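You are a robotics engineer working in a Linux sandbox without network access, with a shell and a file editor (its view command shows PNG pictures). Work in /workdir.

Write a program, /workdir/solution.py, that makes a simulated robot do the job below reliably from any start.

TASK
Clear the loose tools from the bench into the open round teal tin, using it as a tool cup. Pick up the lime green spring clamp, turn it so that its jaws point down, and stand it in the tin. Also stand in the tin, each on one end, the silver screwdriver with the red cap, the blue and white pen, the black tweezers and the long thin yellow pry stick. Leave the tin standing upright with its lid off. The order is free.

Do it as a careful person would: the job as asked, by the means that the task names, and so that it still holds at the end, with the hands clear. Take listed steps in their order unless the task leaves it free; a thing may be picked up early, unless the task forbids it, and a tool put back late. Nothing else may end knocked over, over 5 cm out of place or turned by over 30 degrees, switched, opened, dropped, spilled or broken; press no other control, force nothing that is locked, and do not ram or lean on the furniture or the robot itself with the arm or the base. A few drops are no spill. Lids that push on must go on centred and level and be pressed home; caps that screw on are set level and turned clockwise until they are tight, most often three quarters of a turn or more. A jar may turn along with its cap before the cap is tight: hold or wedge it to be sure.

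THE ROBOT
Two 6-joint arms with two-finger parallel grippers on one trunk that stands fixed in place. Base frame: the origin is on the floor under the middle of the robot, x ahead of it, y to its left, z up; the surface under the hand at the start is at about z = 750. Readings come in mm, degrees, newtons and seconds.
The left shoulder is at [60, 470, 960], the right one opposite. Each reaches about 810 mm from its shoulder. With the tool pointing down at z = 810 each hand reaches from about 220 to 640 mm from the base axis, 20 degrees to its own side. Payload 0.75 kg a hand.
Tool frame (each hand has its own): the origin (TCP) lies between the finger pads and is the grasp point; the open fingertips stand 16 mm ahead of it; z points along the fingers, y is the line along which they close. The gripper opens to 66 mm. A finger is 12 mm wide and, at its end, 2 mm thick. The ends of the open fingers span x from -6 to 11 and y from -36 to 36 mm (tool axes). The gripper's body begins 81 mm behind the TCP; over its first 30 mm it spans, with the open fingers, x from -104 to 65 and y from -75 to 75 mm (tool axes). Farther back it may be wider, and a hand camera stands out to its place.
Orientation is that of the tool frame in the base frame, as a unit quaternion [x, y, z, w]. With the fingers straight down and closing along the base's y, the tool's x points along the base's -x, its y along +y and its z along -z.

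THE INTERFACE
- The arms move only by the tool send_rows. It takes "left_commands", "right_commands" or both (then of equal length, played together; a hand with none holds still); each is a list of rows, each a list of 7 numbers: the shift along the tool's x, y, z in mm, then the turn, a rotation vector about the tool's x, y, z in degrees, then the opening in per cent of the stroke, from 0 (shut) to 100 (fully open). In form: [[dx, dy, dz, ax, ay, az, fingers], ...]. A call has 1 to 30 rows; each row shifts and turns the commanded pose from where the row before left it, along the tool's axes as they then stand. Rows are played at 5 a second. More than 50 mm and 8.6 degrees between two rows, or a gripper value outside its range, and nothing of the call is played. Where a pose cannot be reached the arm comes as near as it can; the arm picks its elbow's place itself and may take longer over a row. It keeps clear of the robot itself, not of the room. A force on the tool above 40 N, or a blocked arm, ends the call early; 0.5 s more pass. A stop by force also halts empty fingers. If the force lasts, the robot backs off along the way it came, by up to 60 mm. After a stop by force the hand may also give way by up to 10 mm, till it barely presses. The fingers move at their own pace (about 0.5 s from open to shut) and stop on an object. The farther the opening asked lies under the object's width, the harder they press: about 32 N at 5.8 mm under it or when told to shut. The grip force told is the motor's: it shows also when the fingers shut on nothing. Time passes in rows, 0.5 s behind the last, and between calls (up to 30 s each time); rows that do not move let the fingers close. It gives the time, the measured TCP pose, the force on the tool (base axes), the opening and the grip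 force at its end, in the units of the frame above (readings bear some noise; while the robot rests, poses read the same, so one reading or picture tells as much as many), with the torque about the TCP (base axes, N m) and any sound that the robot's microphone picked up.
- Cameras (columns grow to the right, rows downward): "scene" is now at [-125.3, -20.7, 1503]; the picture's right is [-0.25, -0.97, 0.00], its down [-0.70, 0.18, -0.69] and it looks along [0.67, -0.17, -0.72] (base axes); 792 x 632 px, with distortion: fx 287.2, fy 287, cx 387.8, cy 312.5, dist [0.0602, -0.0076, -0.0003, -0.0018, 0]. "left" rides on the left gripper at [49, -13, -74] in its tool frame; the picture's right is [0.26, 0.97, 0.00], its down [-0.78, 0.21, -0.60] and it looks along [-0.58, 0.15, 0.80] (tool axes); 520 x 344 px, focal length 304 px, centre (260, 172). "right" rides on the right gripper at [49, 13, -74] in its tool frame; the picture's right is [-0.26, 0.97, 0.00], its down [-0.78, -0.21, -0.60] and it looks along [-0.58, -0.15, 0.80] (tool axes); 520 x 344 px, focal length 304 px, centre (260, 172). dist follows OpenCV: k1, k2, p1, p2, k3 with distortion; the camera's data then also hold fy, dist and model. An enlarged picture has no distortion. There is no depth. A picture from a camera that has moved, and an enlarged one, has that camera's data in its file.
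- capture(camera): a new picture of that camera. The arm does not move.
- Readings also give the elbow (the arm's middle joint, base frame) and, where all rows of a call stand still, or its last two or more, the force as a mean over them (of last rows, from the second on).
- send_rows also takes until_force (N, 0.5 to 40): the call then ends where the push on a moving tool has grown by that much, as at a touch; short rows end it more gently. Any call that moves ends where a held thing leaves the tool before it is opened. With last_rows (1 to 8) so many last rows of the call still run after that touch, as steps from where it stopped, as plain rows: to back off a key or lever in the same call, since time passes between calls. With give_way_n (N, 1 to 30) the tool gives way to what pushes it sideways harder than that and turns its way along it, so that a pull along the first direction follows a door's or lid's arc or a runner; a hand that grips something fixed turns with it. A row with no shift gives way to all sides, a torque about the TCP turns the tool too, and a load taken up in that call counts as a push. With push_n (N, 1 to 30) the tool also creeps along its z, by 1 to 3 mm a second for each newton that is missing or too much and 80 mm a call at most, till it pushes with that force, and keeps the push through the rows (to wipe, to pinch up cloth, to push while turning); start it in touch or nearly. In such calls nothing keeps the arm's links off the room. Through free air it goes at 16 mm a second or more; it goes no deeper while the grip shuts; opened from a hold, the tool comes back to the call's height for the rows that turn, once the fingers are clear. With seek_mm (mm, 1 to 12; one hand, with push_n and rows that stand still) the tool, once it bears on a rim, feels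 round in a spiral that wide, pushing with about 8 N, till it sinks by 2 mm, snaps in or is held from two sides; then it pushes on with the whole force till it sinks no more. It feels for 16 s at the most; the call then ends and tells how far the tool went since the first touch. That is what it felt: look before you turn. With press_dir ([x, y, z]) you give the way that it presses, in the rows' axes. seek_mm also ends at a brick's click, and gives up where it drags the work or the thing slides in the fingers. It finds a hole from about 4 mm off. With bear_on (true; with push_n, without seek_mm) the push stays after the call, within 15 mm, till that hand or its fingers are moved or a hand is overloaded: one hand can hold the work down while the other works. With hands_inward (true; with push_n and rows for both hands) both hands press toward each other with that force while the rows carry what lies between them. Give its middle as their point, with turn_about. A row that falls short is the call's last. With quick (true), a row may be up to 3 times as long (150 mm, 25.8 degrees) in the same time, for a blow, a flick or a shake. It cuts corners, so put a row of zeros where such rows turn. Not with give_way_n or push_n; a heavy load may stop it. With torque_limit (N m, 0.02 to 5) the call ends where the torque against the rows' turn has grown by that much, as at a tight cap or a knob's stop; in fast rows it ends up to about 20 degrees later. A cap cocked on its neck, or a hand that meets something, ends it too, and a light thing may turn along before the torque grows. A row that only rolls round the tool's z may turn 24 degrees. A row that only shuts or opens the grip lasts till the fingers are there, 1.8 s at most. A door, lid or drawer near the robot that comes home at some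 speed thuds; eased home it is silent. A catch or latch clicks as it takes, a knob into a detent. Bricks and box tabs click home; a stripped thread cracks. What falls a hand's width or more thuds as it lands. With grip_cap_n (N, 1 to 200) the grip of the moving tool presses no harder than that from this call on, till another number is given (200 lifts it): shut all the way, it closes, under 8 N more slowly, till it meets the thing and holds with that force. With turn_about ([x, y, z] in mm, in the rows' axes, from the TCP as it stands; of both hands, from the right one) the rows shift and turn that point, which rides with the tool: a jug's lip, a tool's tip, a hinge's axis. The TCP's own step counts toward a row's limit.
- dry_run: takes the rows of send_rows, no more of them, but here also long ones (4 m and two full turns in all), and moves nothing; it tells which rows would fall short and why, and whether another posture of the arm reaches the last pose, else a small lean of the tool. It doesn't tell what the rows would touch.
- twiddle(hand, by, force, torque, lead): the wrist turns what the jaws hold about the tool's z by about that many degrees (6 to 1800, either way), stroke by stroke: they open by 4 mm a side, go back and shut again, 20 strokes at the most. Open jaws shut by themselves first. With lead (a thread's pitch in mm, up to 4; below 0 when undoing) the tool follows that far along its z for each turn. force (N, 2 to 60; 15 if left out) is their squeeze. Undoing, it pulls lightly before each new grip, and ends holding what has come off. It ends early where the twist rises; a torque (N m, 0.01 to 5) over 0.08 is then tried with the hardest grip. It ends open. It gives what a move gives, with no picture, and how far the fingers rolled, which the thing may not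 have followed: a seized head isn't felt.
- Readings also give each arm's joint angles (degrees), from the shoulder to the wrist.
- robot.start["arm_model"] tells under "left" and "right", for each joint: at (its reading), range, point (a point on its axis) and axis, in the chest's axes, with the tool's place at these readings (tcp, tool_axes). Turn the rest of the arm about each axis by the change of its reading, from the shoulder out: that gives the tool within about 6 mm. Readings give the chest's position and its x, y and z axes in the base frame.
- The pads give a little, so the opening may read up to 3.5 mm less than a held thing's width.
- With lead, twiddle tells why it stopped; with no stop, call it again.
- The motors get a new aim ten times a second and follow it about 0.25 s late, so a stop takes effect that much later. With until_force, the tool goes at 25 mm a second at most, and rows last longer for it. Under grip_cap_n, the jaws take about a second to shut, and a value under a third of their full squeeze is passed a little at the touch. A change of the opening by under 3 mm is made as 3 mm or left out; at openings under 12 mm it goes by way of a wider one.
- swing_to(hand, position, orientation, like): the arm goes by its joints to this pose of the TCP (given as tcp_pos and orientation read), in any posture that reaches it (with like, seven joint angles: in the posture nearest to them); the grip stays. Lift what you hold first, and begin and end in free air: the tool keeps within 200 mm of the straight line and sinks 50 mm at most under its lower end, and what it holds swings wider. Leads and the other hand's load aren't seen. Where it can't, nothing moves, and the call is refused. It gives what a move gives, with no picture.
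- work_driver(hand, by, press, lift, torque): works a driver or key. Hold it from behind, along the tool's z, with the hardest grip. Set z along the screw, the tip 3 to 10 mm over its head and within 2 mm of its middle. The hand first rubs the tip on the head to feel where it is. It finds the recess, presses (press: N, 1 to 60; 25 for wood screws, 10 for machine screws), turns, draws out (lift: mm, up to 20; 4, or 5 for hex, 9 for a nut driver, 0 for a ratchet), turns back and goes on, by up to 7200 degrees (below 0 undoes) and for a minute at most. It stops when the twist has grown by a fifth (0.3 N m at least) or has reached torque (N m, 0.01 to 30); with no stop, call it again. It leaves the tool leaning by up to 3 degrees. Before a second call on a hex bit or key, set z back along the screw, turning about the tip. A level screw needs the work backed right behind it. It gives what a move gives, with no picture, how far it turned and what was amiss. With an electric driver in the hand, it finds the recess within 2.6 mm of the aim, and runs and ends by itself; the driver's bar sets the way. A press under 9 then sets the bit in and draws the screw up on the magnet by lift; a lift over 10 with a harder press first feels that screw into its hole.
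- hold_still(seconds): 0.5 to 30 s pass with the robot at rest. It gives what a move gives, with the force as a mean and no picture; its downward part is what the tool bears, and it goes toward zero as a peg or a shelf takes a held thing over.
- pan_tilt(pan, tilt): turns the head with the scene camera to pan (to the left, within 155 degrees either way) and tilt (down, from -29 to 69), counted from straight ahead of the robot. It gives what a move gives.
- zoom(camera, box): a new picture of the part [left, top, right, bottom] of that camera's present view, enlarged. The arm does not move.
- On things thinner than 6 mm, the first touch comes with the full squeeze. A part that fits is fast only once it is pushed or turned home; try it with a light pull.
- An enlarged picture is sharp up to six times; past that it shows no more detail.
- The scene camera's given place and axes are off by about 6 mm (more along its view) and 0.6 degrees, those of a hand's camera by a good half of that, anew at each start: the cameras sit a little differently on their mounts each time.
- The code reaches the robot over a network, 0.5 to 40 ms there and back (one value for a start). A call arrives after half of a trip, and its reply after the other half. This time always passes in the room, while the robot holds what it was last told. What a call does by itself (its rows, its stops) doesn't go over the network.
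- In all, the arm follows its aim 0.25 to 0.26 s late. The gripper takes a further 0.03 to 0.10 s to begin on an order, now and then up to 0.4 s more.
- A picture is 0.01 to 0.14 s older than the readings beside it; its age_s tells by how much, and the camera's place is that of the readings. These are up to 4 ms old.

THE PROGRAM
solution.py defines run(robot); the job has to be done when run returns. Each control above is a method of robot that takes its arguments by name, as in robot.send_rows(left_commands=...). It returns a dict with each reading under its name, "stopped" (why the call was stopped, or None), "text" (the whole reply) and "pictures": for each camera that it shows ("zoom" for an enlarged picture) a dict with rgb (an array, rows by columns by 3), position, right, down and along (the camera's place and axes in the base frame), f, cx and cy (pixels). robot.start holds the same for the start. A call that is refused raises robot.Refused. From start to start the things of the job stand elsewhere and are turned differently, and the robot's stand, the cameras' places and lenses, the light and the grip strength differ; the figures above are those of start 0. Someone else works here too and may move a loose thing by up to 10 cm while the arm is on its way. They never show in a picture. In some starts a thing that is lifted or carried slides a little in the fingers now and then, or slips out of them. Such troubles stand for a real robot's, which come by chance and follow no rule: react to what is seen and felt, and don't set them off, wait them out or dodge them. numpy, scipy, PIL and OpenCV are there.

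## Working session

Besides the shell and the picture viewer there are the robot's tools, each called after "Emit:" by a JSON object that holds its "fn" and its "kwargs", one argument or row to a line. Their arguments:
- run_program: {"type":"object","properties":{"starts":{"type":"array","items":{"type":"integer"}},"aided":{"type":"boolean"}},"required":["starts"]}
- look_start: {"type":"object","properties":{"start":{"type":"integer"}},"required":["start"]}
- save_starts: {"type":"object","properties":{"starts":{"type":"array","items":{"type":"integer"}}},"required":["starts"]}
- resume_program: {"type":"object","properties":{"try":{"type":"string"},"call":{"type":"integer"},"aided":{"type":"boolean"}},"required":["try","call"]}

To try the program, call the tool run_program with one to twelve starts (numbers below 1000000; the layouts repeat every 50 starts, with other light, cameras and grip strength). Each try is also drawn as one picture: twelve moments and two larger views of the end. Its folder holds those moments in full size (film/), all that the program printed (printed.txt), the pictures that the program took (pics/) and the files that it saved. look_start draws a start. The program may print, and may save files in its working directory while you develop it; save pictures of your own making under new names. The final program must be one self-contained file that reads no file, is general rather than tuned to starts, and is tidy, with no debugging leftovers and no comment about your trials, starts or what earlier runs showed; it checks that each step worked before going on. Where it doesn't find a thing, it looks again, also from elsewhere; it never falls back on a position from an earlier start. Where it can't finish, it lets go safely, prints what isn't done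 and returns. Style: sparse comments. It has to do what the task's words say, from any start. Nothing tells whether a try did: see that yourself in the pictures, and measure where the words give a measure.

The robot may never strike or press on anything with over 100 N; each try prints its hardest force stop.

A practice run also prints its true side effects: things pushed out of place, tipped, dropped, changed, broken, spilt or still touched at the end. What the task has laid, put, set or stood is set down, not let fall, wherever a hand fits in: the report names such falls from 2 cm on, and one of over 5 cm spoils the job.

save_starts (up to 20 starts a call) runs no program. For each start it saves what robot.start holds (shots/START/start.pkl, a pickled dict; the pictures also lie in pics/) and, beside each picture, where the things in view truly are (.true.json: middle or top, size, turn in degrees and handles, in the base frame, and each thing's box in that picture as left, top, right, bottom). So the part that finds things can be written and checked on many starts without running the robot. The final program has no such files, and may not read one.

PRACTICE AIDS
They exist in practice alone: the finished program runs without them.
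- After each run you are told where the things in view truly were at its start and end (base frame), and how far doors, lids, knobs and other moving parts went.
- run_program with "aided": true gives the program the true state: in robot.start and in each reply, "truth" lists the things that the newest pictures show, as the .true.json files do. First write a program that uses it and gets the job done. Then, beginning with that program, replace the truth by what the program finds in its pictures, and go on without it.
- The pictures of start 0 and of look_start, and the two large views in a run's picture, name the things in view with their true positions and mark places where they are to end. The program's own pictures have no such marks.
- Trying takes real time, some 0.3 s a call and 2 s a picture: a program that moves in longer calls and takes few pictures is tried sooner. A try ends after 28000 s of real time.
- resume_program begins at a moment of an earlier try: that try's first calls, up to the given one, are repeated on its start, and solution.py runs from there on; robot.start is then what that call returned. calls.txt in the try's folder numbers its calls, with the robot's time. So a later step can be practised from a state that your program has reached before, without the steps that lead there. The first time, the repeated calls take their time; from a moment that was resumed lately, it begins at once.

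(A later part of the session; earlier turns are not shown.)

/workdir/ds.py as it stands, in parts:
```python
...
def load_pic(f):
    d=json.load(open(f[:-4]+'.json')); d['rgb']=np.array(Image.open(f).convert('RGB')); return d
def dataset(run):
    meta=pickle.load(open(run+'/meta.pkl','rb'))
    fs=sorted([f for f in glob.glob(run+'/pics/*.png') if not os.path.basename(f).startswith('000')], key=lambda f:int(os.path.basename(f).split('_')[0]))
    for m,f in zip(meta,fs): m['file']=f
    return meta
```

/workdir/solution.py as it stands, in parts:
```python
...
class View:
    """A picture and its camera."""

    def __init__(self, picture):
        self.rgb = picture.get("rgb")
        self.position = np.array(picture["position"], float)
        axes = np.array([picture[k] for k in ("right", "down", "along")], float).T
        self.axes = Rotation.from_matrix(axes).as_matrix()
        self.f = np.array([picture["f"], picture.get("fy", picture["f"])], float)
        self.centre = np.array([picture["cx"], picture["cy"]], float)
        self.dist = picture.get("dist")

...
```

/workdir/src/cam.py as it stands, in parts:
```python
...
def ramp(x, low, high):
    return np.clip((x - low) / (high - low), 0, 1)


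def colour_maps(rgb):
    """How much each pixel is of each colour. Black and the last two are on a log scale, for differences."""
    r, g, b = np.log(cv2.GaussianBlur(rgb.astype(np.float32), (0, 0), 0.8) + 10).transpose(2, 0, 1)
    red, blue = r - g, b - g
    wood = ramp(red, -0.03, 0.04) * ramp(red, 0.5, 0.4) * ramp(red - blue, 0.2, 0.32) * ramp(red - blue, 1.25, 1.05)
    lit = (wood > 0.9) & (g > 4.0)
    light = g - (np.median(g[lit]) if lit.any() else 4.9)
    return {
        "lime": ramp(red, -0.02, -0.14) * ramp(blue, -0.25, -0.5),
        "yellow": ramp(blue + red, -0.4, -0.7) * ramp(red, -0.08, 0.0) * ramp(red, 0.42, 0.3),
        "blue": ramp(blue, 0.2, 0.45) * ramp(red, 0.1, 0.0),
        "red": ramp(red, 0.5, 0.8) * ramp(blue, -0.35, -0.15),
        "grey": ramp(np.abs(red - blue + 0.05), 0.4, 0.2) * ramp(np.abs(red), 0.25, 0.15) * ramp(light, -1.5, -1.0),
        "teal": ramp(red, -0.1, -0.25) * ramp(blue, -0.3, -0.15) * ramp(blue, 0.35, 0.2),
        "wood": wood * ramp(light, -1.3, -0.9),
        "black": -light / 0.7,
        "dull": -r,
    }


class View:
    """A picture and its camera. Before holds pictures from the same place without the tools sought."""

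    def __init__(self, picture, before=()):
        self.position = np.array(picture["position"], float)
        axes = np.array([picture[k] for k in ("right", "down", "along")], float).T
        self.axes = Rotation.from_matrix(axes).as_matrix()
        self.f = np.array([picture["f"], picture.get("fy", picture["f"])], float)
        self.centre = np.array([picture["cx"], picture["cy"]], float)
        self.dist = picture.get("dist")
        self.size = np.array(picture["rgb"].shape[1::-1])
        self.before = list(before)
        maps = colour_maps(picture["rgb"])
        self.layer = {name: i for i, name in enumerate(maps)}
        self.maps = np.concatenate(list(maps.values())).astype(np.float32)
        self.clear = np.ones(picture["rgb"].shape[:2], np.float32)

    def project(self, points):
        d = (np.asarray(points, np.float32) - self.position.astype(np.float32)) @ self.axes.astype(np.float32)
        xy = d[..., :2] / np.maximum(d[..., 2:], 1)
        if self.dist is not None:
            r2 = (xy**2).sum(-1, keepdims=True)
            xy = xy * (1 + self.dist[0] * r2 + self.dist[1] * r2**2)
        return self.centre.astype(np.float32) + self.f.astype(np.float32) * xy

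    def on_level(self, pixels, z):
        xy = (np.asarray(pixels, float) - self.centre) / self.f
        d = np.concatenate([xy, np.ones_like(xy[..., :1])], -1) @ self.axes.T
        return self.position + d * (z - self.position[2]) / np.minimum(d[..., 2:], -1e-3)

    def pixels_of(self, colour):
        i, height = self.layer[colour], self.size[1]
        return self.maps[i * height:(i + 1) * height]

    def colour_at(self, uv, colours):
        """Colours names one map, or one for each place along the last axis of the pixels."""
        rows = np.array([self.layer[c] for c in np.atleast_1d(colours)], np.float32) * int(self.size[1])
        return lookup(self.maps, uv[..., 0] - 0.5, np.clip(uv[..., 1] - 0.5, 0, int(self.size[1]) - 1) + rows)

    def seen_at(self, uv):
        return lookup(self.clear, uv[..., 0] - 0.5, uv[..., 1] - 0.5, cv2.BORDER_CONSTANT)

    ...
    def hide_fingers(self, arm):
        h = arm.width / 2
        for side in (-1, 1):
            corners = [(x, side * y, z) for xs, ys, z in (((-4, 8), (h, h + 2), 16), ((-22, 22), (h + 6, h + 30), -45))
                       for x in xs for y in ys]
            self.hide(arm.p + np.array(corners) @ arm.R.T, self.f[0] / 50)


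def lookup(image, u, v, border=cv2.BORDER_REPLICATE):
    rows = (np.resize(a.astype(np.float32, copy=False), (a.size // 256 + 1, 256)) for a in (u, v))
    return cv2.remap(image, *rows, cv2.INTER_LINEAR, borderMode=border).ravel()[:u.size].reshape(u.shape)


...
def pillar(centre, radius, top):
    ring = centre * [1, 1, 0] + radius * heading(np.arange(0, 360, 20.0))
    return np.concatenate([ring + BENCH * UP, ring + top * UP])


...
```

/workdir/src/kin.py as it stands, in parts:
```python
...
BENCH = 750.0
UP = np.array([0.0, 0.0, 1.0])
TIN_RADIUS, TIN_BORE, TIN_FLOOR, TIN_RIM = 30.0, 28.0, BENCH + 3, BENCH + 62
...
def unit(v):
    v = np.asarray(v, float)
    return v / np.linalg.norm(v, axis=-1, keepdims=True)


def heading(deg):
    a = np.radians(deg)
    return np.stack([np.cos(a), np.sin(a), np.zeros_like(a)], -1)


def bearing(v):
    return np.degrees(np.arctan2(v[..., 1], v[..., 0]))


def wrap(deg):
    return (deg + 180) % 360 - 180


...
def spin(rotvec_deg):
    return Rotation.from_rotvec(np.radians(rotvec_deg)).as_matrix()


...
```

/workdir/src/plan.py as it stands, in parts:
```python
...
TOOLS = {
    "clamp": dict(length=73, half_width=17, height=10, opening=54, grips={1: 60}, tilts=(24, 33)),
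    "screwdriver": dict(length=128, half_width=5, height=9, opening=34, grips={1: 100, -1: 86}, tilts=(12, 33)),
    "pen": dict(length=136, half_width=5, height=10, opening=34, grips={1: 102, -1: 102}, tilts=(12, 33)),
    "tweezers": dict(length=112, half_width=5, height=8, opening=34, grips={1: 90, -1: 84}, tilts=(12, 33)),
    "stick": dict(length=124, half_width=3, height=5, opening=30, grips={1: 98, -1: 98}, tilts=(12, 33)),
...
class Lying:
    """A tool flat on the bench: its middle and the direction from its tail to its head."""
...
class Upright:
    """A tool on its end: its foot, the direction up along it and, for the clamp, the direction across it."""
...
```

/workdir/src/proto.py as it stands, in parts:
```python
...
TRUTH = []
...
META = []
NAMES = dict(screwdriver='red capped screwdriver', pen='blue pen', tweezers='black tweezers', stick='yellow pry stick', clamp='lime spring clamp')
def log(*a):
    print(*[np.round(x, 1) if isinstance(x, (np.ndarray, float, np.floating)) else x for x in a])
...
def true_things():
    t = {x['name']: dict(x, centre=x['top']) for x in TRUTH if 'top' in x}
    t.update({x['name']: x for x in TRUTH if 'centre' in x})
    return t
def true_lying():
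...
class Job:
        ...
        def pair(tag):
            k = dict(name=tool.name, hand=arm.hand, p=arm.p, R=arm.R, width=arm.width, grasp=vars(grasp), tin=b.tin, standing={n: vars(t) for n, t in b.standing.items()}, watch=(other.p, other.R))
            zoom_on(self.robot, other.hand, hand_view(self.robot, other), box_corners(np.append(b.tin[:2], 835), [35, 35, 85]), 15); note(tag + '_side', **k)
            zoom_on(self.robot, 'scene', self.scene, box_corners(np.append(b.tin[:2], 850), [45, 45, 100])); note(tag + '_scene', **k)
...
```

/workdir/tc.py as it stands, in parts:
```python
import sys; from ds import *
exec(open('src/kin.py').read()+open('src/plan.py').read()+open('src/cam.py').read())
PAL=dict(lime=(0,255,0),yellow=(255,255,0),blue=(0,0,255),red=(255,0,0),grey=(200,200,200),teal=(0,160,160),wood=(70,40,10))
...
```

View /workdir/v/a.png

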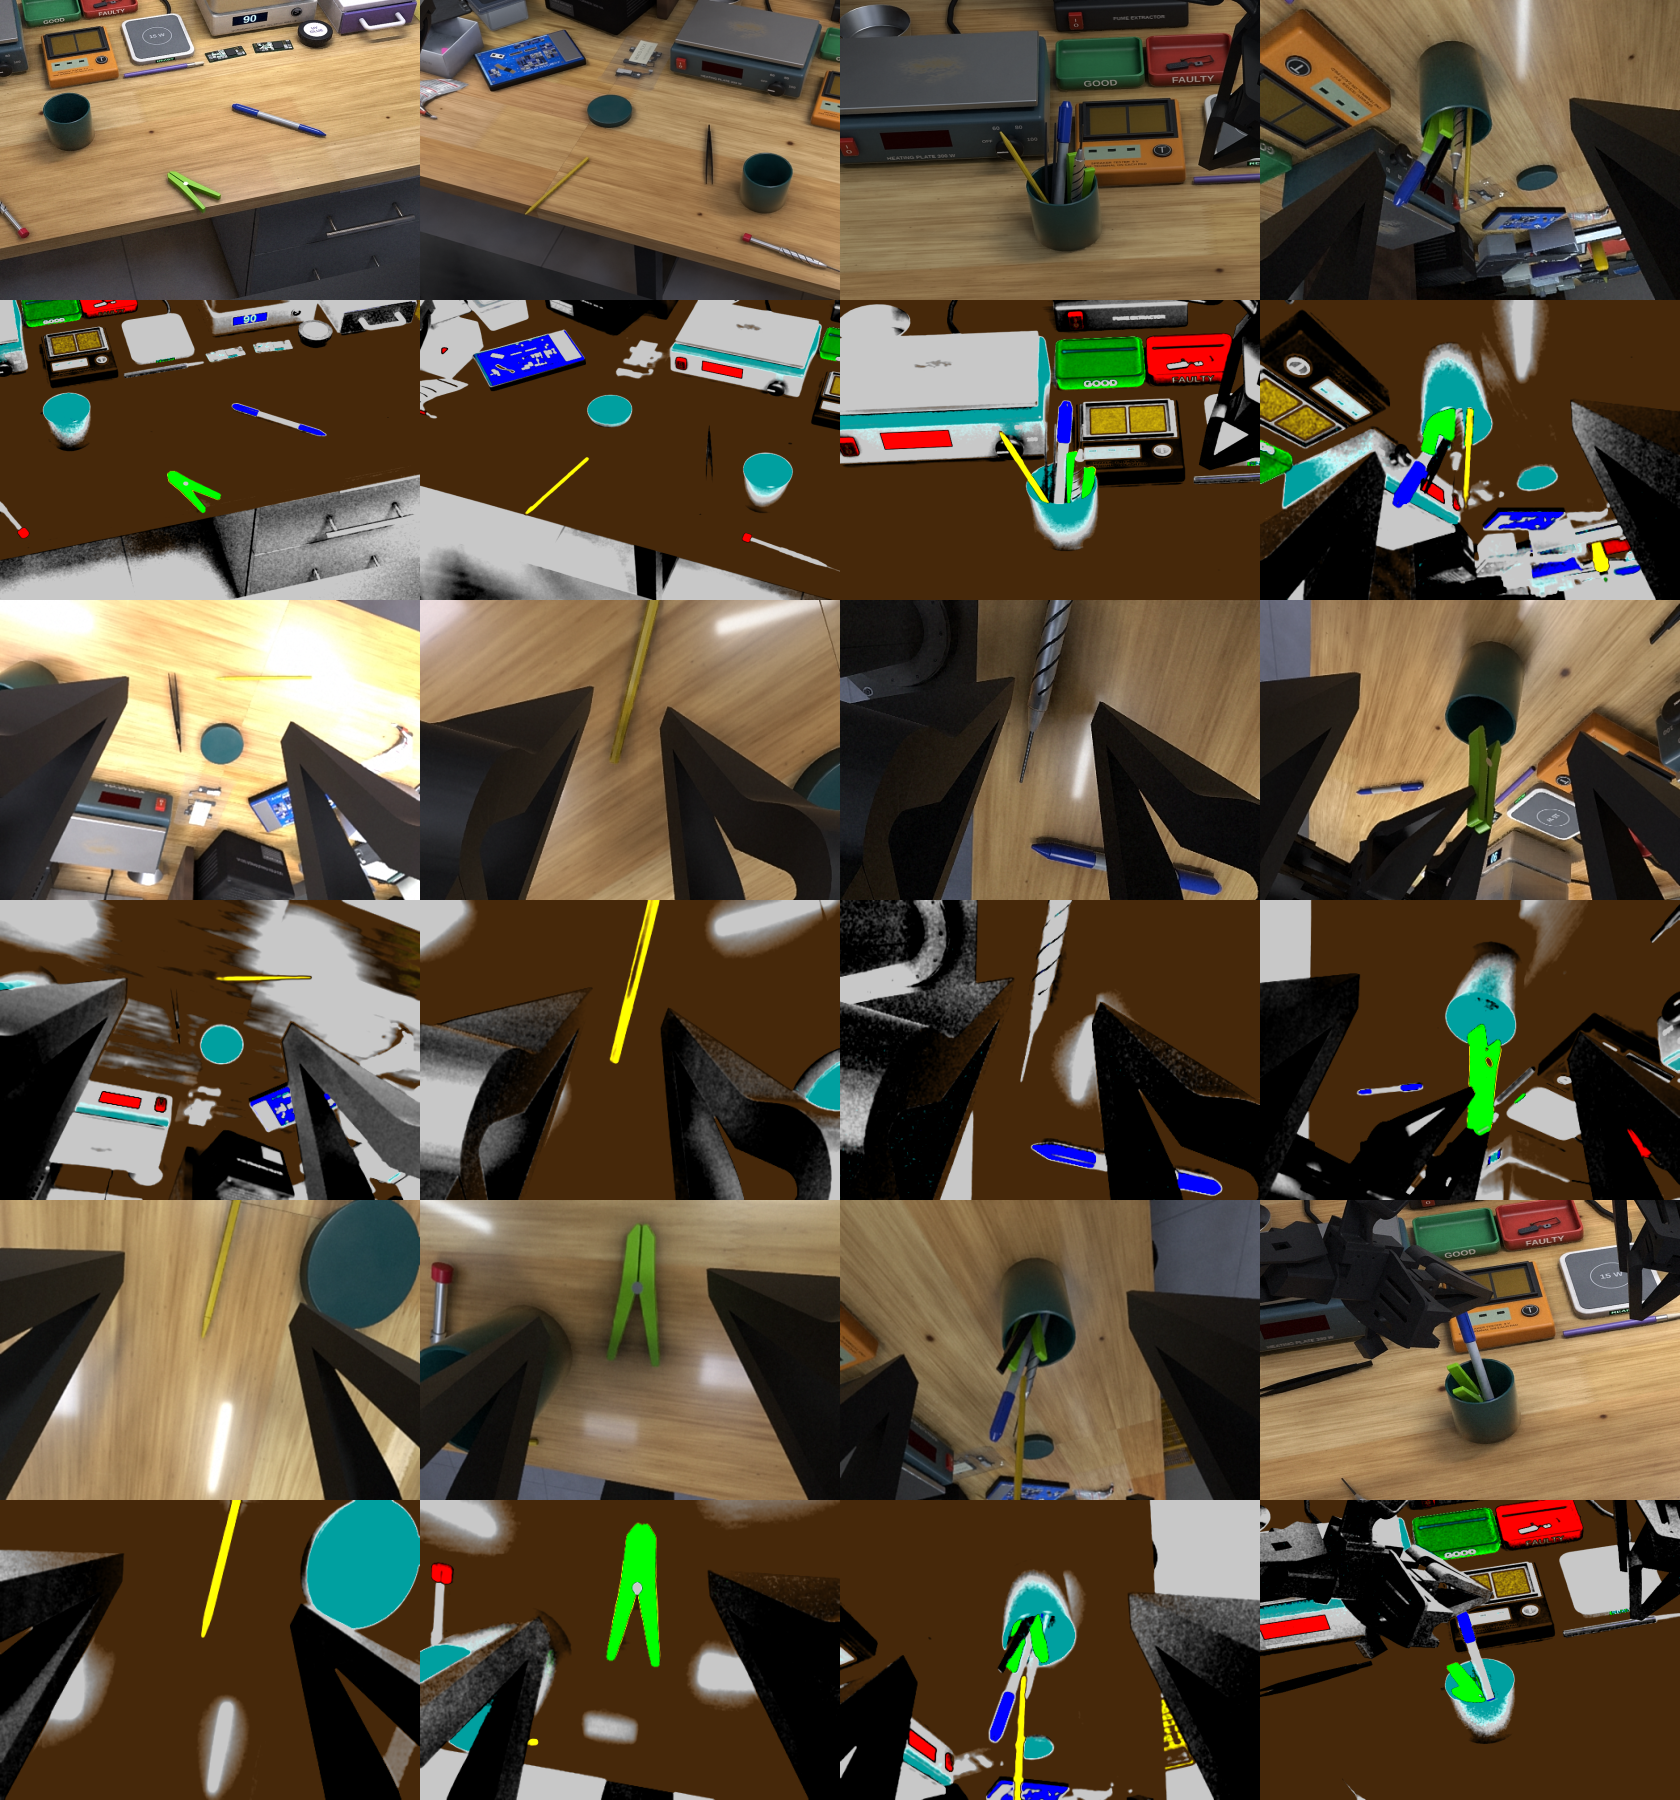

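```bash
cd /workdir; python - <<'E'
s=open('src/cam.py').read()
s=s.replace('''def colour_maps(rgb):
    """How much each pixel is of each colour. Black and the last two are on a log scale, for differences."""
    r, g, b = np.log(cv2.GaussianBlur(rgb.astype(np.float32), (0, 0), 0.8) + 10).transpose(2, 0, 1)
''','''def colour_maps(logs):
    """How much each pixel is of each colour. Black and dull are log scales, of use only in differences."""
    r, g, b = logs.transpose(2, 0, 1)
''')
s=s.replace('''    """A picture and its camera. Before holds pictures from the same place without the tools sought."""

    def __init__(self, picture, before=()):''','''    """A picture and its camera."""

    def __init__(self, picture):''')
s=s.replace('''        self.before = list(before)
        maps = colour_maps(picture["rgb"])
''','''        self.logs = np.log(cv2.GaussianBlur(picture["rgb"].astype(np.float32), (0, 0), 0.8) + 10)
        self.change = None
        maps = colour_maps(self.logs)
''')
s=s.replace('''    def project(self, points):''','''    def since(self, earlier):
        """Takes over the camera of an earlier picture from the same place, and notes what has changed."""
        self.position, self.axes, self.change = earlier.position, earlier.axes, self.logs - earlier.logs
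        return self

    def project(self, points):''')
s=s.replace('''    return cv2.remap(image, *rows, cv2.INTER_LINEAR, borderMode=border).ravel()[:u.size].reshape(u.shape)''','''    found = cv2.remap(image, *rows, cv2.INTER_LINEAR, borderMode=border)
    return found.reshape(-1, *image.shape[2:])[:u.size].reshape(u.shape + image.shape[2:])''')
open('src/cam.py','w').write(s)
E
cat > src/see.py <<'E'


# ---------------------------------------------------------------- seeing

# Stretches of each tool from its tail to its head: where the stretch ends, its colour, and there
# how far its two arms lie from the middle, their half width and their half height.
SHAPES = {
    "clamp": [(0, "lime", 15, 2.2, 5), (44, "lime", 4.3, 4, 5), (73, "lime", 2.7, 2.7, 5)],
    "open clamp": [(0, "lime", 3, 2.2, 5), (44, "lime", 4.5, 4, 5), (73, "lime", 9, 2.7, 5)],
    "screwdriver": [(0, "red", 0, 5.5, 5.5), (10, "red", 0, 5.5, 5.5), (10.1, "grey", 0, 3, 3), (45, "grey", 0, 3, 3),
                    (49, "grey", 0, 4.5, 4.5), (94, "grey", 0, 4.5, 4.5), (103, "grey", 0, 2, 2),
                    (103.1, "black", 0, 1, 1), (128, "black", 0, 1, 1)],
    "pen": [(0, "blue", 0, 3, 3), (4, "blue", 0, 5.5, 5.5), (38, "blue", 0, 5.5, 5.5), (97, "grey", 0, 4.7, 4.7),
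            (126, "blue", 0, 4.7, 4.7), (136, "blue", 0, 1, 1)],
    "tweezers": [(0, "black", 0, 1, 3.5), (16, "black", 0.8, 0.8, 4), (62, "black", 3.6, 0.8, 4.5), (112, "black", 4.4, 0.6, 1.2)],
    "stick": [(0, "yellow", 0, 2.5, 2.5), (114, "yellow", 0, 2.5, 2.5), (124, "yellow", 0, 0.8, 0.8)],
}
RANDOM = np.random.default_rng(0)


def outline(shape, step):
    """Stations along a shape, with one more beyond each end."""
    ends, colours, *sizes = zip(*SHAPES[shape])
    count = round(ends[-1] / step)
    along = np.concatenate([[-2], (np.arange(count) + 0.5) * ends[-1] / count, [ends[-1] + 2]])
    part = np.clip(np.searchsorted(ends, along), 0, len(ends) - 1)
    return along, np.array(colours)[part], *(np.interp(along, ends, size) for size in sizes)


def standing_out(view, shape, tail, axis, across, step=3.0, tin=None):
    """For each pose and station: how well the tool stands out from both its sides, and whether that is in view."""
    along, colours, spread, half_width, half_height = outline(shape, step)
    middle = (tail[:, None] + along[:, None] * axis[:, None]).astype(np.float32)
    sight = view.position - (tail + along.mean() * axis)
    sideways = unit(np.cross(axis, sight))
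    flat = np.abs((sideways * across).sum(-1, keepdims=True))
    half = np.hypot(half_width * flat, half_height * np.sqrt(np.maximum(1 - flat**2, 0)))
    inner = np.maximum(spread * flat, 0.5 * (spread * flat + half))
    outer = spread * flat + half + 1 + 0.3 * step
    uv = view.project(middle)
    wide = view.project(middle + sideways[:, None].astype(np.float32)) - uv
    probes = uv + np.stack([inner, -inner, outer, -outer]).astype(np.float32)[..., None] * wide
    a, b, left, right = view.colour_at(probes, colours)
    value = np.clip((a + b) / 2 - np.maximum(left, right), -0.2, 1)
    if view.change is not None:
        a, b, left, right = lookup(view.change, probes[..., 0] - 0.5, probes[..., 1] - 0.5)
        fresh = np.minimum(*(np.abs((a + b) / 2 - side).sum(-1) for side in (left, right))) - np.abs(left - right).sum(-1) / 4
        value = (value + np.clip(fresh / 1.2, 0, 1)) / 2
    seen = view.seen_at(uv)
    if tin is not None:
        back = (TIN_RIM - middle[..., 2:]) / sight[:, None, 2:]
        mouth = np.linalg.norm(middle[..., :2] + back * sight[:, None, :2] - tin[:2], axis=-1)
        seen = seen * np.where(back[..., 0] > 0, ramp(mouth, TIN_BORE, TIN_BORE - 2), 1)
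    return value, seen


def match(views, shape, poses, step=3.0, tin=None):
    """About 0.8 for each view that shows the whole tool plainly, and below 0 where it is missing."""
    total = 0
    for view in views:
        value, seen = standing_out(view, shape, *poses, step, tin)
        beyond = (seen * np.maximum(value, 0))[:, [0, -1]].sum(1)
        total = total + ((seen * (value - 0.15))[:, 1:-1].sum(1) - beyond) / (value.shape[1] - 2)
    return total


def climb(score, seeds, spread, climbers=16, rounds=14, brood=30):
    """The best parameters found by random steps from the best seeds. Score takes them and a coarseness."""
    values = np.concatenate([score(part, 7.0) for part in np.array_split(seeds, len(seeds) // 4000 + 1)])
    best = []
    for _ in range(min(climbers, len(seeds))):
        best.append(seeds[values.argmax()])
        values[(np.abs(seeds - best[-1]) <= spread).all(1)] = -np.inf
    best = np.array(best)
    for i in range(rounds):
        keep = max(2, round(climbers * 0.87**i))
        best = best[:keep]
        steps = RANDOM.standard_t(3, (len(best), brood * climbers // keep, len(spread))) * spread * 0.8**i
        steps *= RANDOM.random(steps.shape) < 0.7
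        steps[:, 0] = 0
        tried = best[:, None] + steps
        values = score(tried.reshape(-1, len(spread)), 5.0 if i < rounds / 3 else 2.5).reshape(len(best), -1)
        best = tried[np.arange(len(best)), values.argmax(1)][np.argsort(-values.max(1))]
    return best[0], values.max()


def spots_of(view, colour, z, count):
    """Random places on the level z at which the picture shows thin things of a colour."""
    image = view.pixels_of(colour)
    if colour == "black":
        image = ramp(cv2.morphologyEx(image, cv2.MORPH_TOPHAT, np.ones((25, 25))), 0.4, 0.9)
    v, u = np.nonzero(image * view.clear > 0.5)
    chosen = RANDOM.permutation(len(u))[:count]
    return view.on_level(np.c_[u[chosen], v[chosen]] + 0.5, z)


def lying_poses(name, params):
    axis = heading(params[:, 2])
    middle = np.c_[params[:, :2], np.full(len(params), BENCH + TOOLS[name]["height"] / 2)]
    return middle - axis * TOOLS[name]["length"] / 2, axis, np.cross(UP, axis)


def lying_near(views, tool, off=12.0, askew=5.0):
    """The tool as seen near where it is thought to lie, and how well it matches."""
    thought, doubt = np.array([*tool.middle[:2], bearing(tool.axis)]), np.array([off, off, askew])

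    def score(params, step):
        return match(views, tool.name, lying_poses(tool.name, params), step) - 0.01 * (((params - thought) / doubt)**2).sum(1)

    found, value = climb(score, thought + 1.4 * doubt * RANDOM.normal(size=(3000, 3)), np.array([2.5, 2.5, 2.5]), 8)
    return Lying(tool.name, found, heading(found[2])), value


def lying_anywhere(view, name, allowed):
    """The best match for a tool among the allowed places, and how good it is."""
    length = TOOLS[name]["length"]
    key = SHAPES[name][0][1]
    spots = spots_of(view, key, BENCH + 4, 60000)
    spots = spots[allowed(spots)]
    if not len(spots):
        return None, -1.0
    cells = np.unique(np.round(spots[:, :2] / 6), axis=0, return_index=True)[1]
    spots = spots[RANDOM.choice(cells, 16000)]
    angles = RANDOM.uniform(0, 360, len(spots))
    ends, colours = zip(*[part[:2] for part in SHAPES[name]])
    keyed = [s for s in range(1, length) if colours[np.searchsorted(ends, s)] == key]
    middles = spots + (length / 2 - RANDOM.choice(keyed, len(spots)))[:, None] * heading(angles)

    def score(params, step):
        return match([view], name, lying_poses(name, params), step) - ~allowed(params)

    found, _ = climb(score, np.c_[middles[:, :2], angles], np.array([4.0, 4.0, 3.0]))
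    tools = [lying_near([view], Lying(name, found, end * heading(found[2])), 5, 2) for end in (1, -1)]
    return max(tools, key=lambda pair: pair[1])


def upright_poses(name, end, foot, rise, across):
    across = unit(across - (across * rise).sum(-1, keepdims=True) * rise)
    return (foot + TOOLS[name]["length"] * rise, -rise, across) if end > 0 else (foot, rise, across)


def held_near(views, tool, off, askew, tin):
    """The held tool as seen near where it is thought to hang, and how well it matches in each view."""
    length = tool.spec["length"]
    shape = "open clamp" if tool.name == "clamp" else tool.name
    doubt = np.array([*off, *[length * np.radians(askew)] * 2])

    def pose(params):
        return tool.foot + params[:, :3], unit(length * tool.rise + params[:, 3:] @ np.eye(2, 3))

    def score(params, step, views=views):
        poses = upright_poses(tool.name, tool.end, *pose(params), tool.across)
        return match(views, shape, poses, step, tin) - 0.05 * np.log1p((params / doubt)**2 / 2).sum(1)

    found, _ = climb(score, doubt * RANDOM.standard_t(6, (12000, 5)), np.full(5, 3.0), rounds=16, brood=40)
    foot, rise = pose(found[None])
    return Upright(tool.name, tool.end, foot[0], rise[0], tool.across), [score(found[None], 2.5, [v])[0] for v in views]


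def standing_near(views, tool, tin, off):
    """A tool in the tin as seen, its foot thought to be within about off of where it was, and how well it matches."""
    room = TIN_BORE - min(tool.spec["half_width"], 4)
    mouth = tool.foot + tool.rise * (TIN_RIM - tool.foot[2]) / tool.rise[2]
    thought = np.array([*(tool.foot - tin)[:2], tool.foot[2] - TIN_FLOOR, *(mouth - tin)[:2], bearing(tool.across) / 6])

    def pose(params):
        foot = np.append(tin[:2], TIN_FLOOR) + params[:, :3]
        return foot, unit(np.append(tin[:2], TIN_RIM) + params[:, 3:5] @ np.eye(2, 3) - foot), heading(6 * params[:, 5])

    def score(params, step):
        radii = np.stack([np.hypot(params[:, 0], params[:, 1]), np.hypot(params[:, 3], params[:, 4])])
        cost = 0.02 * np.maximum(0, radii - room).sum(0) + 0.003 * np.abs(params[:, 2]) + 0.02 * np.maximum(0, -3 - params[:, 2])
        cost += 0.03 * np.log1p(((params - thought)[:, :2]**2).sum(1) / off**2) + 0.1 * np.maximum(0, params[:, 2] - 45)
        return match(views, tool.name, upright_poses(tool.name, tool.end, *pose(params)), step, tin) - cost

    count = 6000
    near = thought + RANDOM.normal(size=(count // 3, 6)) * 3
    mouths = heading(RANDOM.uniform(0, 360, count)) * room * RANDOM.random((count, 1))**0.3
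    far = np.c_[thought[:2] + RANDOM.normal(size=(count, 2)) * off, RANDOM.exponential(4, count), mouths[:, :2], RANDOM.uniform(0, 30, count)]
    found, value = climb(score, np.concatenate([near, far]), np.full(6, 2.5), rounds=16, brood=40)
    foot, rise, across = pose(found[None])
    return Upright(tool.name, tool.end, foot[0], rise[0], upright_poses(tool.name, 1, foot, rise, across)[2][0]), value


def tin_match(view, centres, step, turns=None):
    """How well the picture shows an open tin at each of the places, the camera being turned by turns."""
    gap = 0.6 + 0.35 * step
    toward = bearing(view.position - centres)[:, None]
    ring = heading(toward + np.linspace(0, 360, round(120 / step), endpoint=False))
    far = heading(toward + np.linspace(95, 265, round(60 / step)))
    wall = heading(toward + np.repeat([-85, 85], round(24 / step)))
    base = heading(toward + np.linspace(-60, 60, round(24 / step)))
    levels = np.tile(np.linspace(BENCH + 8, TIN_RIM - 2, round(24 / step)), 2)[:, None]

    def read(colour, ways, radius, z):
        points = centres[:, None] * [1, 1, 0] + radius * ways + z * UP
        if turns is not None:
            points = view.position + (points - view.position) @ turns
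        uv = view.project(points)
        return view.colour_at(uv, colour), view.seen_at(uv)

    def edge(colour, ways, radius, z, contrast):
        (inside, seen), (outside, _) = (read(colour, ways, radius + way * gap, z) for way in (-1, 1))
        return (np.clip((inside - outside) / contrast, -0.3, 1) * seen).mean(1)

    rim = np.clip((read("black", ring, TIN_BORE - gap - 0.5, TIN_RIM)[0] - read("black", ring, TIN_BORE + 1, TIN_RIM)[0]) / 0.5, -0.3, 1)
    teal = read("teal", ring, TIN_BORE - 4, TIN_RIM)[0].mean(1)
    outline = edge("dull", far, TIN_RADIUS, TIN_RIM, 0.9) + edge("dull", wall, TIN_RADIUS, levels, 0.6)
    return (outline + 0.5 * edge("dull", base, TIN_RADIUS, BENCH, 0.4) + rim.mean(1) + 0.5 * teal) / 4


def find_tin(view):
    spots = spots_of(view, "teal", TIN_RIM, 4000)
    if not len(spots):
        return None, -1.0
    seeds = spots[RANDOM.integers(len(spots), size=6000), :2] + RANDOM.normal(size=(6000, 2)) * 6
    found, value = climb(lambda xy, step: tin_match(view, xy @ np.eye(2, 3), step), seeds, np.full(2, 3.0), 8, 12, 16)
    return np.append(found, BENCH), value


def align_on_tin(view, tin):
    """Corrects the camera of a view so that it sees the tin where that stands; returns how well it matches."""
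    look = unit(np.append(tin[:2], TIN_RIM) - view.position)
    side = unit(np.cross(look, UP))
    frame = np.array([side, np.cross(look, side), look])
    doubt = np.array([6.0, 6.0, 4.0, 4.0, 12.0])

    # The turn of the camera about its three axes, and its place: round the tin in height, and along its view.
    def camera(params):
        orbit = spin(params[:, 3:4] * side)
        shift = (orbit @ look) * (params[:, 4:] - distance) + distance * look
        return orbit @ spin(params[:, :3] * [1, 1, 2] @ frame), shift

    def score(params, step):
        turns, shift = camera(params)
        return tin_match(view, tin - shift, step, turns) - 0.01 * ((params / doubt)**2).sum(1)

    distance = np.linalg.norm(np.append(tin[:2], TIN_RIM) - view.position)
    seeds = RANDOM.normal(size=(8000, 5)) * doubt * [1, 1, 0.3, 0.5, 0.5]
    found, value = climb(score, seeds, np.array([0.5, 0.5, 1.0, 2.0, 5.0]), 8, 16, 40)
    turns, shift = camera(found[None])
    view.axes, view.position = turns[0] @ view.axes, view.position + shift[0]
    return value
E
python - <<'E'
s=open('/workdir/src/see.py').read()
s=s.replace('''        points = centres[:, None] * [1, 1, 0] + radius * ways + z * UP
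''','''        points = centres[:, None] + radius * ways + (z - BENCH) * UP
''').replace("tin_match(view, xy @ np.eye(2, 3), step)","tin_match(view, xy @ np.eye(2, 3) + BENCH * UP, step)")
open('/workdir/src/see.py','w').write(s)
E
cat > tv.py <<'E'
import sys,time; from ds import *
exec(''.join(open(f'src/{n}.py').read() for n in ('kin','plan','cam','see')))
exec(open('src/proto.py').read().split('PARK =')[0])
np.set_printoptions(precision=1,suppress=True,linewidth=200)
def view_of(m):
    p=load_pic(m['file']); v=View(p); v.rgb=p['rgb'].copy(); return v
def draw(v,pts,col=(255,0,255),r=1):
    for u in v.project(pts).reshape(-1,2):
        if np.isfinite(u).all() and abs(u).max()<5000: cv2.circle(v.rgb,(int(u[0]*16-8),int(u[1]*16-8)),int(r*16),col,-1,cv2.LINE_AA,4)
def draw_tin(v,tin): draw(v,pillar(tin,30,TIN_RIM),(0,255,255))
def sheet(ims,cols,w,h):
    ims=[cv2.resize(a,(w,h),interpolation=cv2.INTER_AREA) for a in ims]
    while len(ims)%cols: ims.append(np.zeros((h,w,3),np.uint8))
    Image.fromarray(np.vstack([np.hstack(ims[i:i+cols]) for i in range(0,len(ims),cols)])).save('v/a.png')
E
cat > t1.py <<'E'
from tv import *
for s in (0,9,10,13):
    for m in [x for x in dataset(f'runs/009_start{s}') if x['tag']=='survey'][:2]:
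        v=view_of(m); TRUTH[:]=m['truth']; L=true_lying(); T=true_things()
        t0=time.time(); tin,val=find_tin(v); print(s,'tin',round(val,2),tin[:2]-T['teal tin']['centre'][:2] if 'teal tin' in T else tin,round(time.time()-t0,2))
        lid={0:550,9:600,10:550,13:550}[s]
        for n in TOOLS:
            t0=time.time()
            t,val=lying_anywhere(v,n,lambda p:(p[:,0]>250)&(p[:,0]<800))
            if t is None: print('   ',n,'none'); continue
            print('   ',n,round(val,2),(t.middle-L[n].middle)[:2] if n in L else ('absent',t.middle),round(wrap(bearing(t.axis)-bearing(L[n].axis)),1) if n in L else '',round(time.time()-t0,2))
E
python t1.py
```

```text
0 tin 0.87 [ 2.  -0.6] 0.07
    clamp 0.7 [7.8 1.1] 1.5 0.13
    screwdriver 0.34 [-1.5 -1.2] 1.0 0.2
    pen 0.84 [ 5.2 -3.5] -0.5 0.2
    tweezers 0.69 [  80.8 -446.2] -179.3 0.22
    stick -0.03 [ -25.7 -357.2] -109.6 0.19
0 tin 0.55 [-13.8 273.1] 0.07
    clamp none
    screwdriver 0.71 [-0.8 -1.2] 0.9 0.19
    pen 0.1 [168.7 578.5] -136.3 0.43
    tweezers 0.85 [0.8 0.2] 2.1 0.2
    stick 0.83 [-0.9 -0.5] -179.5 0.19
9 tin 0.59 [4.7 0.8] 0.07
    clamp 0.71 [9.8 1.8] -0.5 0.12
    screwdriver none
    pen 0.84 [ 9.1 -1.2] 179.8 0.21
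    tweezers 0.62 [  33.5 -384. ] 90.5 0.2
    stick 0.05 [  17.  -413.7] 116.5 0.18
9 tin 0.85 [ 4.4 -0.1] 0.07
    clamp none
    screwdriver 0.71 [8.1 1.2] -0.3 0.19
    pen 0.1 [ 46.4 683.3] -51.9 0.21
    tweezers 0.78 [ 18.3 171.1] 135.4 0.2
    stick 0.5 [3.3 0.9] -179.8 0.19
10 tin 0.59 [-3.3 12.2] 0.07
    clamp 0.77 [ 2.3 12.9] 0.4 0.13
    screwdriver 0.15 [ 330.1 -112.5] -56.9 0.2
    pen 0.78 [-0.4 11.1] 0.7 0.21
    tweezers 0.62 [ 218.8 -568.7] -133.9 0.21
    stick 0.02 [ 4.  11.2] 173.4 0.2
10 tin 0.84 [-3.2 10.9] 0.07
    clamp 0.02 [262.8  90.9] 172.5 0.13
    screwdriver 0.69 [-0.2 10. ] 0.8 0.2
    pen 0.11 [170.6 493.6] 90.5 0.21
    tweezers 0.84 [-5.4 10.8] 0.7 0.21
    stick 0.83 [-3.9 10.1] -179.6 0.19
13 tin 0.83 [9.1 4.9] 0.07
    clamp 0.81 [13.9  0.8] 0.7 0.13
    screwdriver 0.67 [8.8 5.6] 0.4 0.19
    pen 0.82 [14.4  0.5] 0.8 0.21
    tweezers 0.59 [ 188.7 -425. ] 75.7 0.2
    stick 0.06 [ 190.9 -463. ] 14.0 0.2
13 tin 0.86 [9.1 5.1] 0.07
    clamp 0.03 [225.  206.9] 3.5 0.13
    screwdriver 0.68 [8.8 5.3] 0.4 0.2
    pen 0.09 [113.9 589.8] -23.5 0.21
    tweezers 0.81 [9.5 8.3] 1.2 0.26
    stick 0.85 [2.  6.8] -178.8 0.23
```

```bash
cd /workdir; python - <<'E'
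s=open('/workdir/src/see.py').read()
s=s.replace('def standing_out(view, shape, tail, axis, across, step=3.0, tin=None):','def standing_out(view, shape, tail, axis, across, step, tin, on_wood):')
s=s.replace('''    seen = view.seen_at(uv)
    if tin is not None:''','''    if on_wood:
        value *= view.colour_at(uv + np.stack([outer + 2, -outer - 2]).astype(np.float32)[..., None] * wide, "wood").mean(0)**2
    seen = view.seen_at(uv)
    if tin is not None:''')
s=s.replace('def match(views, shape, poses, step=3.0, tin=None):','def match(views, shape, poses, step, tin=None, on_wood=False):')
s=s.replace('standing_out(view, shape, *poses, step, tin)','standing_out(view, shape, *poses, step, tin, on_wood)')
s=s.replace('''def lying_near(views, tool, off=12.0, askew=5.0):''','''def lying_near(views, tool, off, askew, on_wood=False):''')
s=s.replace('''        return match(views, tool.name, lying_poses(tool.name, params), step) - 0.01 * (((params - thought) / doubt)**2).sum(1)''','''        value = match(views, tool.name, lying_poses(tool.name, params), step, on_wood=on_wood)
        return value - 0.01 * (((params - thought) / doubt)**2).sum(1)''')
s=s.replace('''match([view], name, lying_poses(name, params), step) - ~allowed(params)''','''match([view], name, lying_poses(name, params), step, on_wood=True) - ~allowed(params)''')
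s=s.replace('''heading(found[2])), 5, 2) for''','''heading(found[2])), 5, 2, True) for''')
open('/workdir/src/see.py','w').write(s)
E
python t1.py | grep tweez
cat > t2.py <<'E'
from tv import *
class A: pass
ims=[]
for s in (0,9,10,13):
    for m in [x for x in dataset(f'runs/009_start{s}') if x['tag'] in('hover','near')]:
        v=view_of(m); a=A(); a.p,a.R,a.width=m['p'],m['R'],m['width']; v.hide_fingers(a)
        n=m['name']; tool=Lying(n,m['middle'],m['axis']*(-1 if n=='stick' else 1))
        t0=time.time(); t,val=lying_near([v],tool,14,6)
        G=m['grasp']; e=G['end']*(-1 if n=='stick' else 1); off=e*(tool.spec['length']/2-G['reach'])
        d=(t.middle+off*t.axis)-(tool.middle+off*tool.axis)
        print(s,m['tag'],n,round(val,2),np.array([d@tool.axis,d@np.cross(UP,tool.axis)]),round(wrap(bearing(t.axis)-bearing(tool.axis)),1),round(time.time()-t0,2),end=' | ' if m['tag']=='hover' else '\n')
        v.rgb=(v.rgb*(0.6+0.4*v.clear[...,None])+40*(1-v.clear[...,None])).astype(np.uint8); draw(v,t.points(),r=3); 
        if m['tag']=='near': ims.append(v.rgb)
sheet(ims,5,330,218)
E
python t2.py
```

```text
    tweezers 0.6 [  17.4 -290.8] -179.5 0.21
    tweezers 0.85 [0.8 0.2] 2.1 0.21
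    tweezers 0.62 [  33.5 -384. ] 90.5 0.21
    tweezers 0.83 [6.8 0.3] 0.3 0.21
    tweezers 0.57 [ 156.9 -417.1] -134.6 0.21
    tweezers 0.84 [-5.4 10.7] 0.8 0.22
    tweezers 0.52 [ 121.8 -269.9] 75.4 0.22
    tweezers 0.82 [9.9 8.4] 1.2 0.22
0 hover clamp 0.72 [2.3 6.3] -3.6 0.03 | 0 near clamp 0.76 [0.8 4.8] -2.8 0.02
0 hover clamp 0.73 [ 1.  -3.9] -3.7 0.02 | 0 near clamp 0.7 [-1.3 -4.6] -3.9 0.03
0 hover pen 0.42 [-2.3 -3.8] -2.5 0.04 | 0 near pen 0.31 [-1.4 -3.5] -2.7 0.04
0 hover tweezers 0.71 [ 1.4 -1.6] -0.2 0.03 | 0 near tweezers 0.59 [ 0.8 -0.6] -0.1 0.03
0 hover screwdriver 0.56 [-5.6 -2.7] -1.3 0.04 | 0 near screwdriver 0.5 [-6.4 -2.2] -1.8 0.04
0 hover stick 0.43 [-3.9  2.7] -1.3 0.04 | 0 near stick 0.45 [-4.9  3.3] -1.0 0.04
9 hover clamp 0.82 [-6.5 -3.4] -5.5 0.02 | 9 near clamp 0.81 [-4.7 -6.3] -4.5 0.02
9 hover clamp 0.59 [14.3 -6. ] -1.3 0.02 | 9 near clamp 0.46 [16.9 -5.8] 0.3 0.02
9 hover pen 0.54 [-0.6 -1.2] -5.1 0.04 | 9 near pen 0.59 [-1.1 -0.4] -5.3 0.04
9 hover pen 0.42 [ 9.4 -1.3] 0.2 0.04 | 9 near pen 0.41 [ 7.3 -1.7] -1.2 0.04
9 hover tweezers 0.81 [-1.6  1.6] -1.3 0.03 | 9 near tweezers 0.73 [-1.2  1.3] -1.4 0.03
9 hover tweezers 0.47 [-3.1  2.6] -0.4 0.03 | 9 near tweezers 0.44 [-1.8  1.2] -0.3 0.03
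9 hover screwdriver 0.47 [-0.6  2.3] -1.7 0.04 | 9 near screwdriver 0.42 [-0.7  1.5] -1.1 0.04
9 hover stick 0.51 [-1.6 -1.8] -1.4 0.03 | 9 near stick 0.44 [-2.7 -2.6] -0.6 0.04
10 hover clamp 0.73 [1.1 6.8] -4.0 0.03 | 10 near clamp 0.73 [4.1 4.1] -4.3 0.03
10 hover clamp 0.79 [1.  1.8] -2.1 0.03 | 10 near clamp 0.61 [1.2 0.4] -2.2 0.03
10 hover pen 0.54 [-6.1  4.6] -5.8 0.04 | 10 near pen 0.46 [-4.7  0.9] -4.8 0.04
10 hover tweezers 0.46 [ 1.8 -1.5] -2.9 0.03 | 10 near tweezers 0.46 [-0.1 -2.5] -2.2 0.03
10 hover screwdriver 0.44 [-1.8 -0.5] -2.6 0.04 | 10 near screwdriver 0.42 [-2.2  0.4] -2.7 0.05
10 hover stick 0.49 [-0.5 -0.1] -2.2 0.05 | 10 near stick 0.44 [-1.5  0.6] -2.1 0.04
13 hover clamp 0.82 [-8.9 11.4] 0.5 0.02 | 13 near clamp 0.83 [-7.4  8.4] 0.2 0.03
13 hover clamp 0.64 [10.4  4.9] 1.2 0.03 | 13 near clamp 0.6 [10.   6.4] 1.0 0.03
13 hover pen 0.46 [ 1.7 -3.1] 1.0 0.05 | 13 near pen 0.45 [ 0.1 -4.4] 1.4 0.05
13 hover tweezers 0.69 [ 2.6 -1.2] 1.9 0.04 | 13 near tweezers 0.68 [ 2.9 -3.1] 2.1 0.04
13 hover tweezers 0.49 [-0.7 -0.2] 1.9 0.04 | 13 near tweezers 0.48 [ 0.4 -2.6] 2.1 0.05
13 hover screwdriver 0.42 [-4.1 -7. ] -0.5 0.05 | 13 near screwdriver 0.42 [-5.4 -4.5] -0.5 0.05
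13 hover stick 0.48 [3.5 7.2] 2.5 0.04 | 13 near stick 0.41 [2.3 3.9] 2.6 0.04
```

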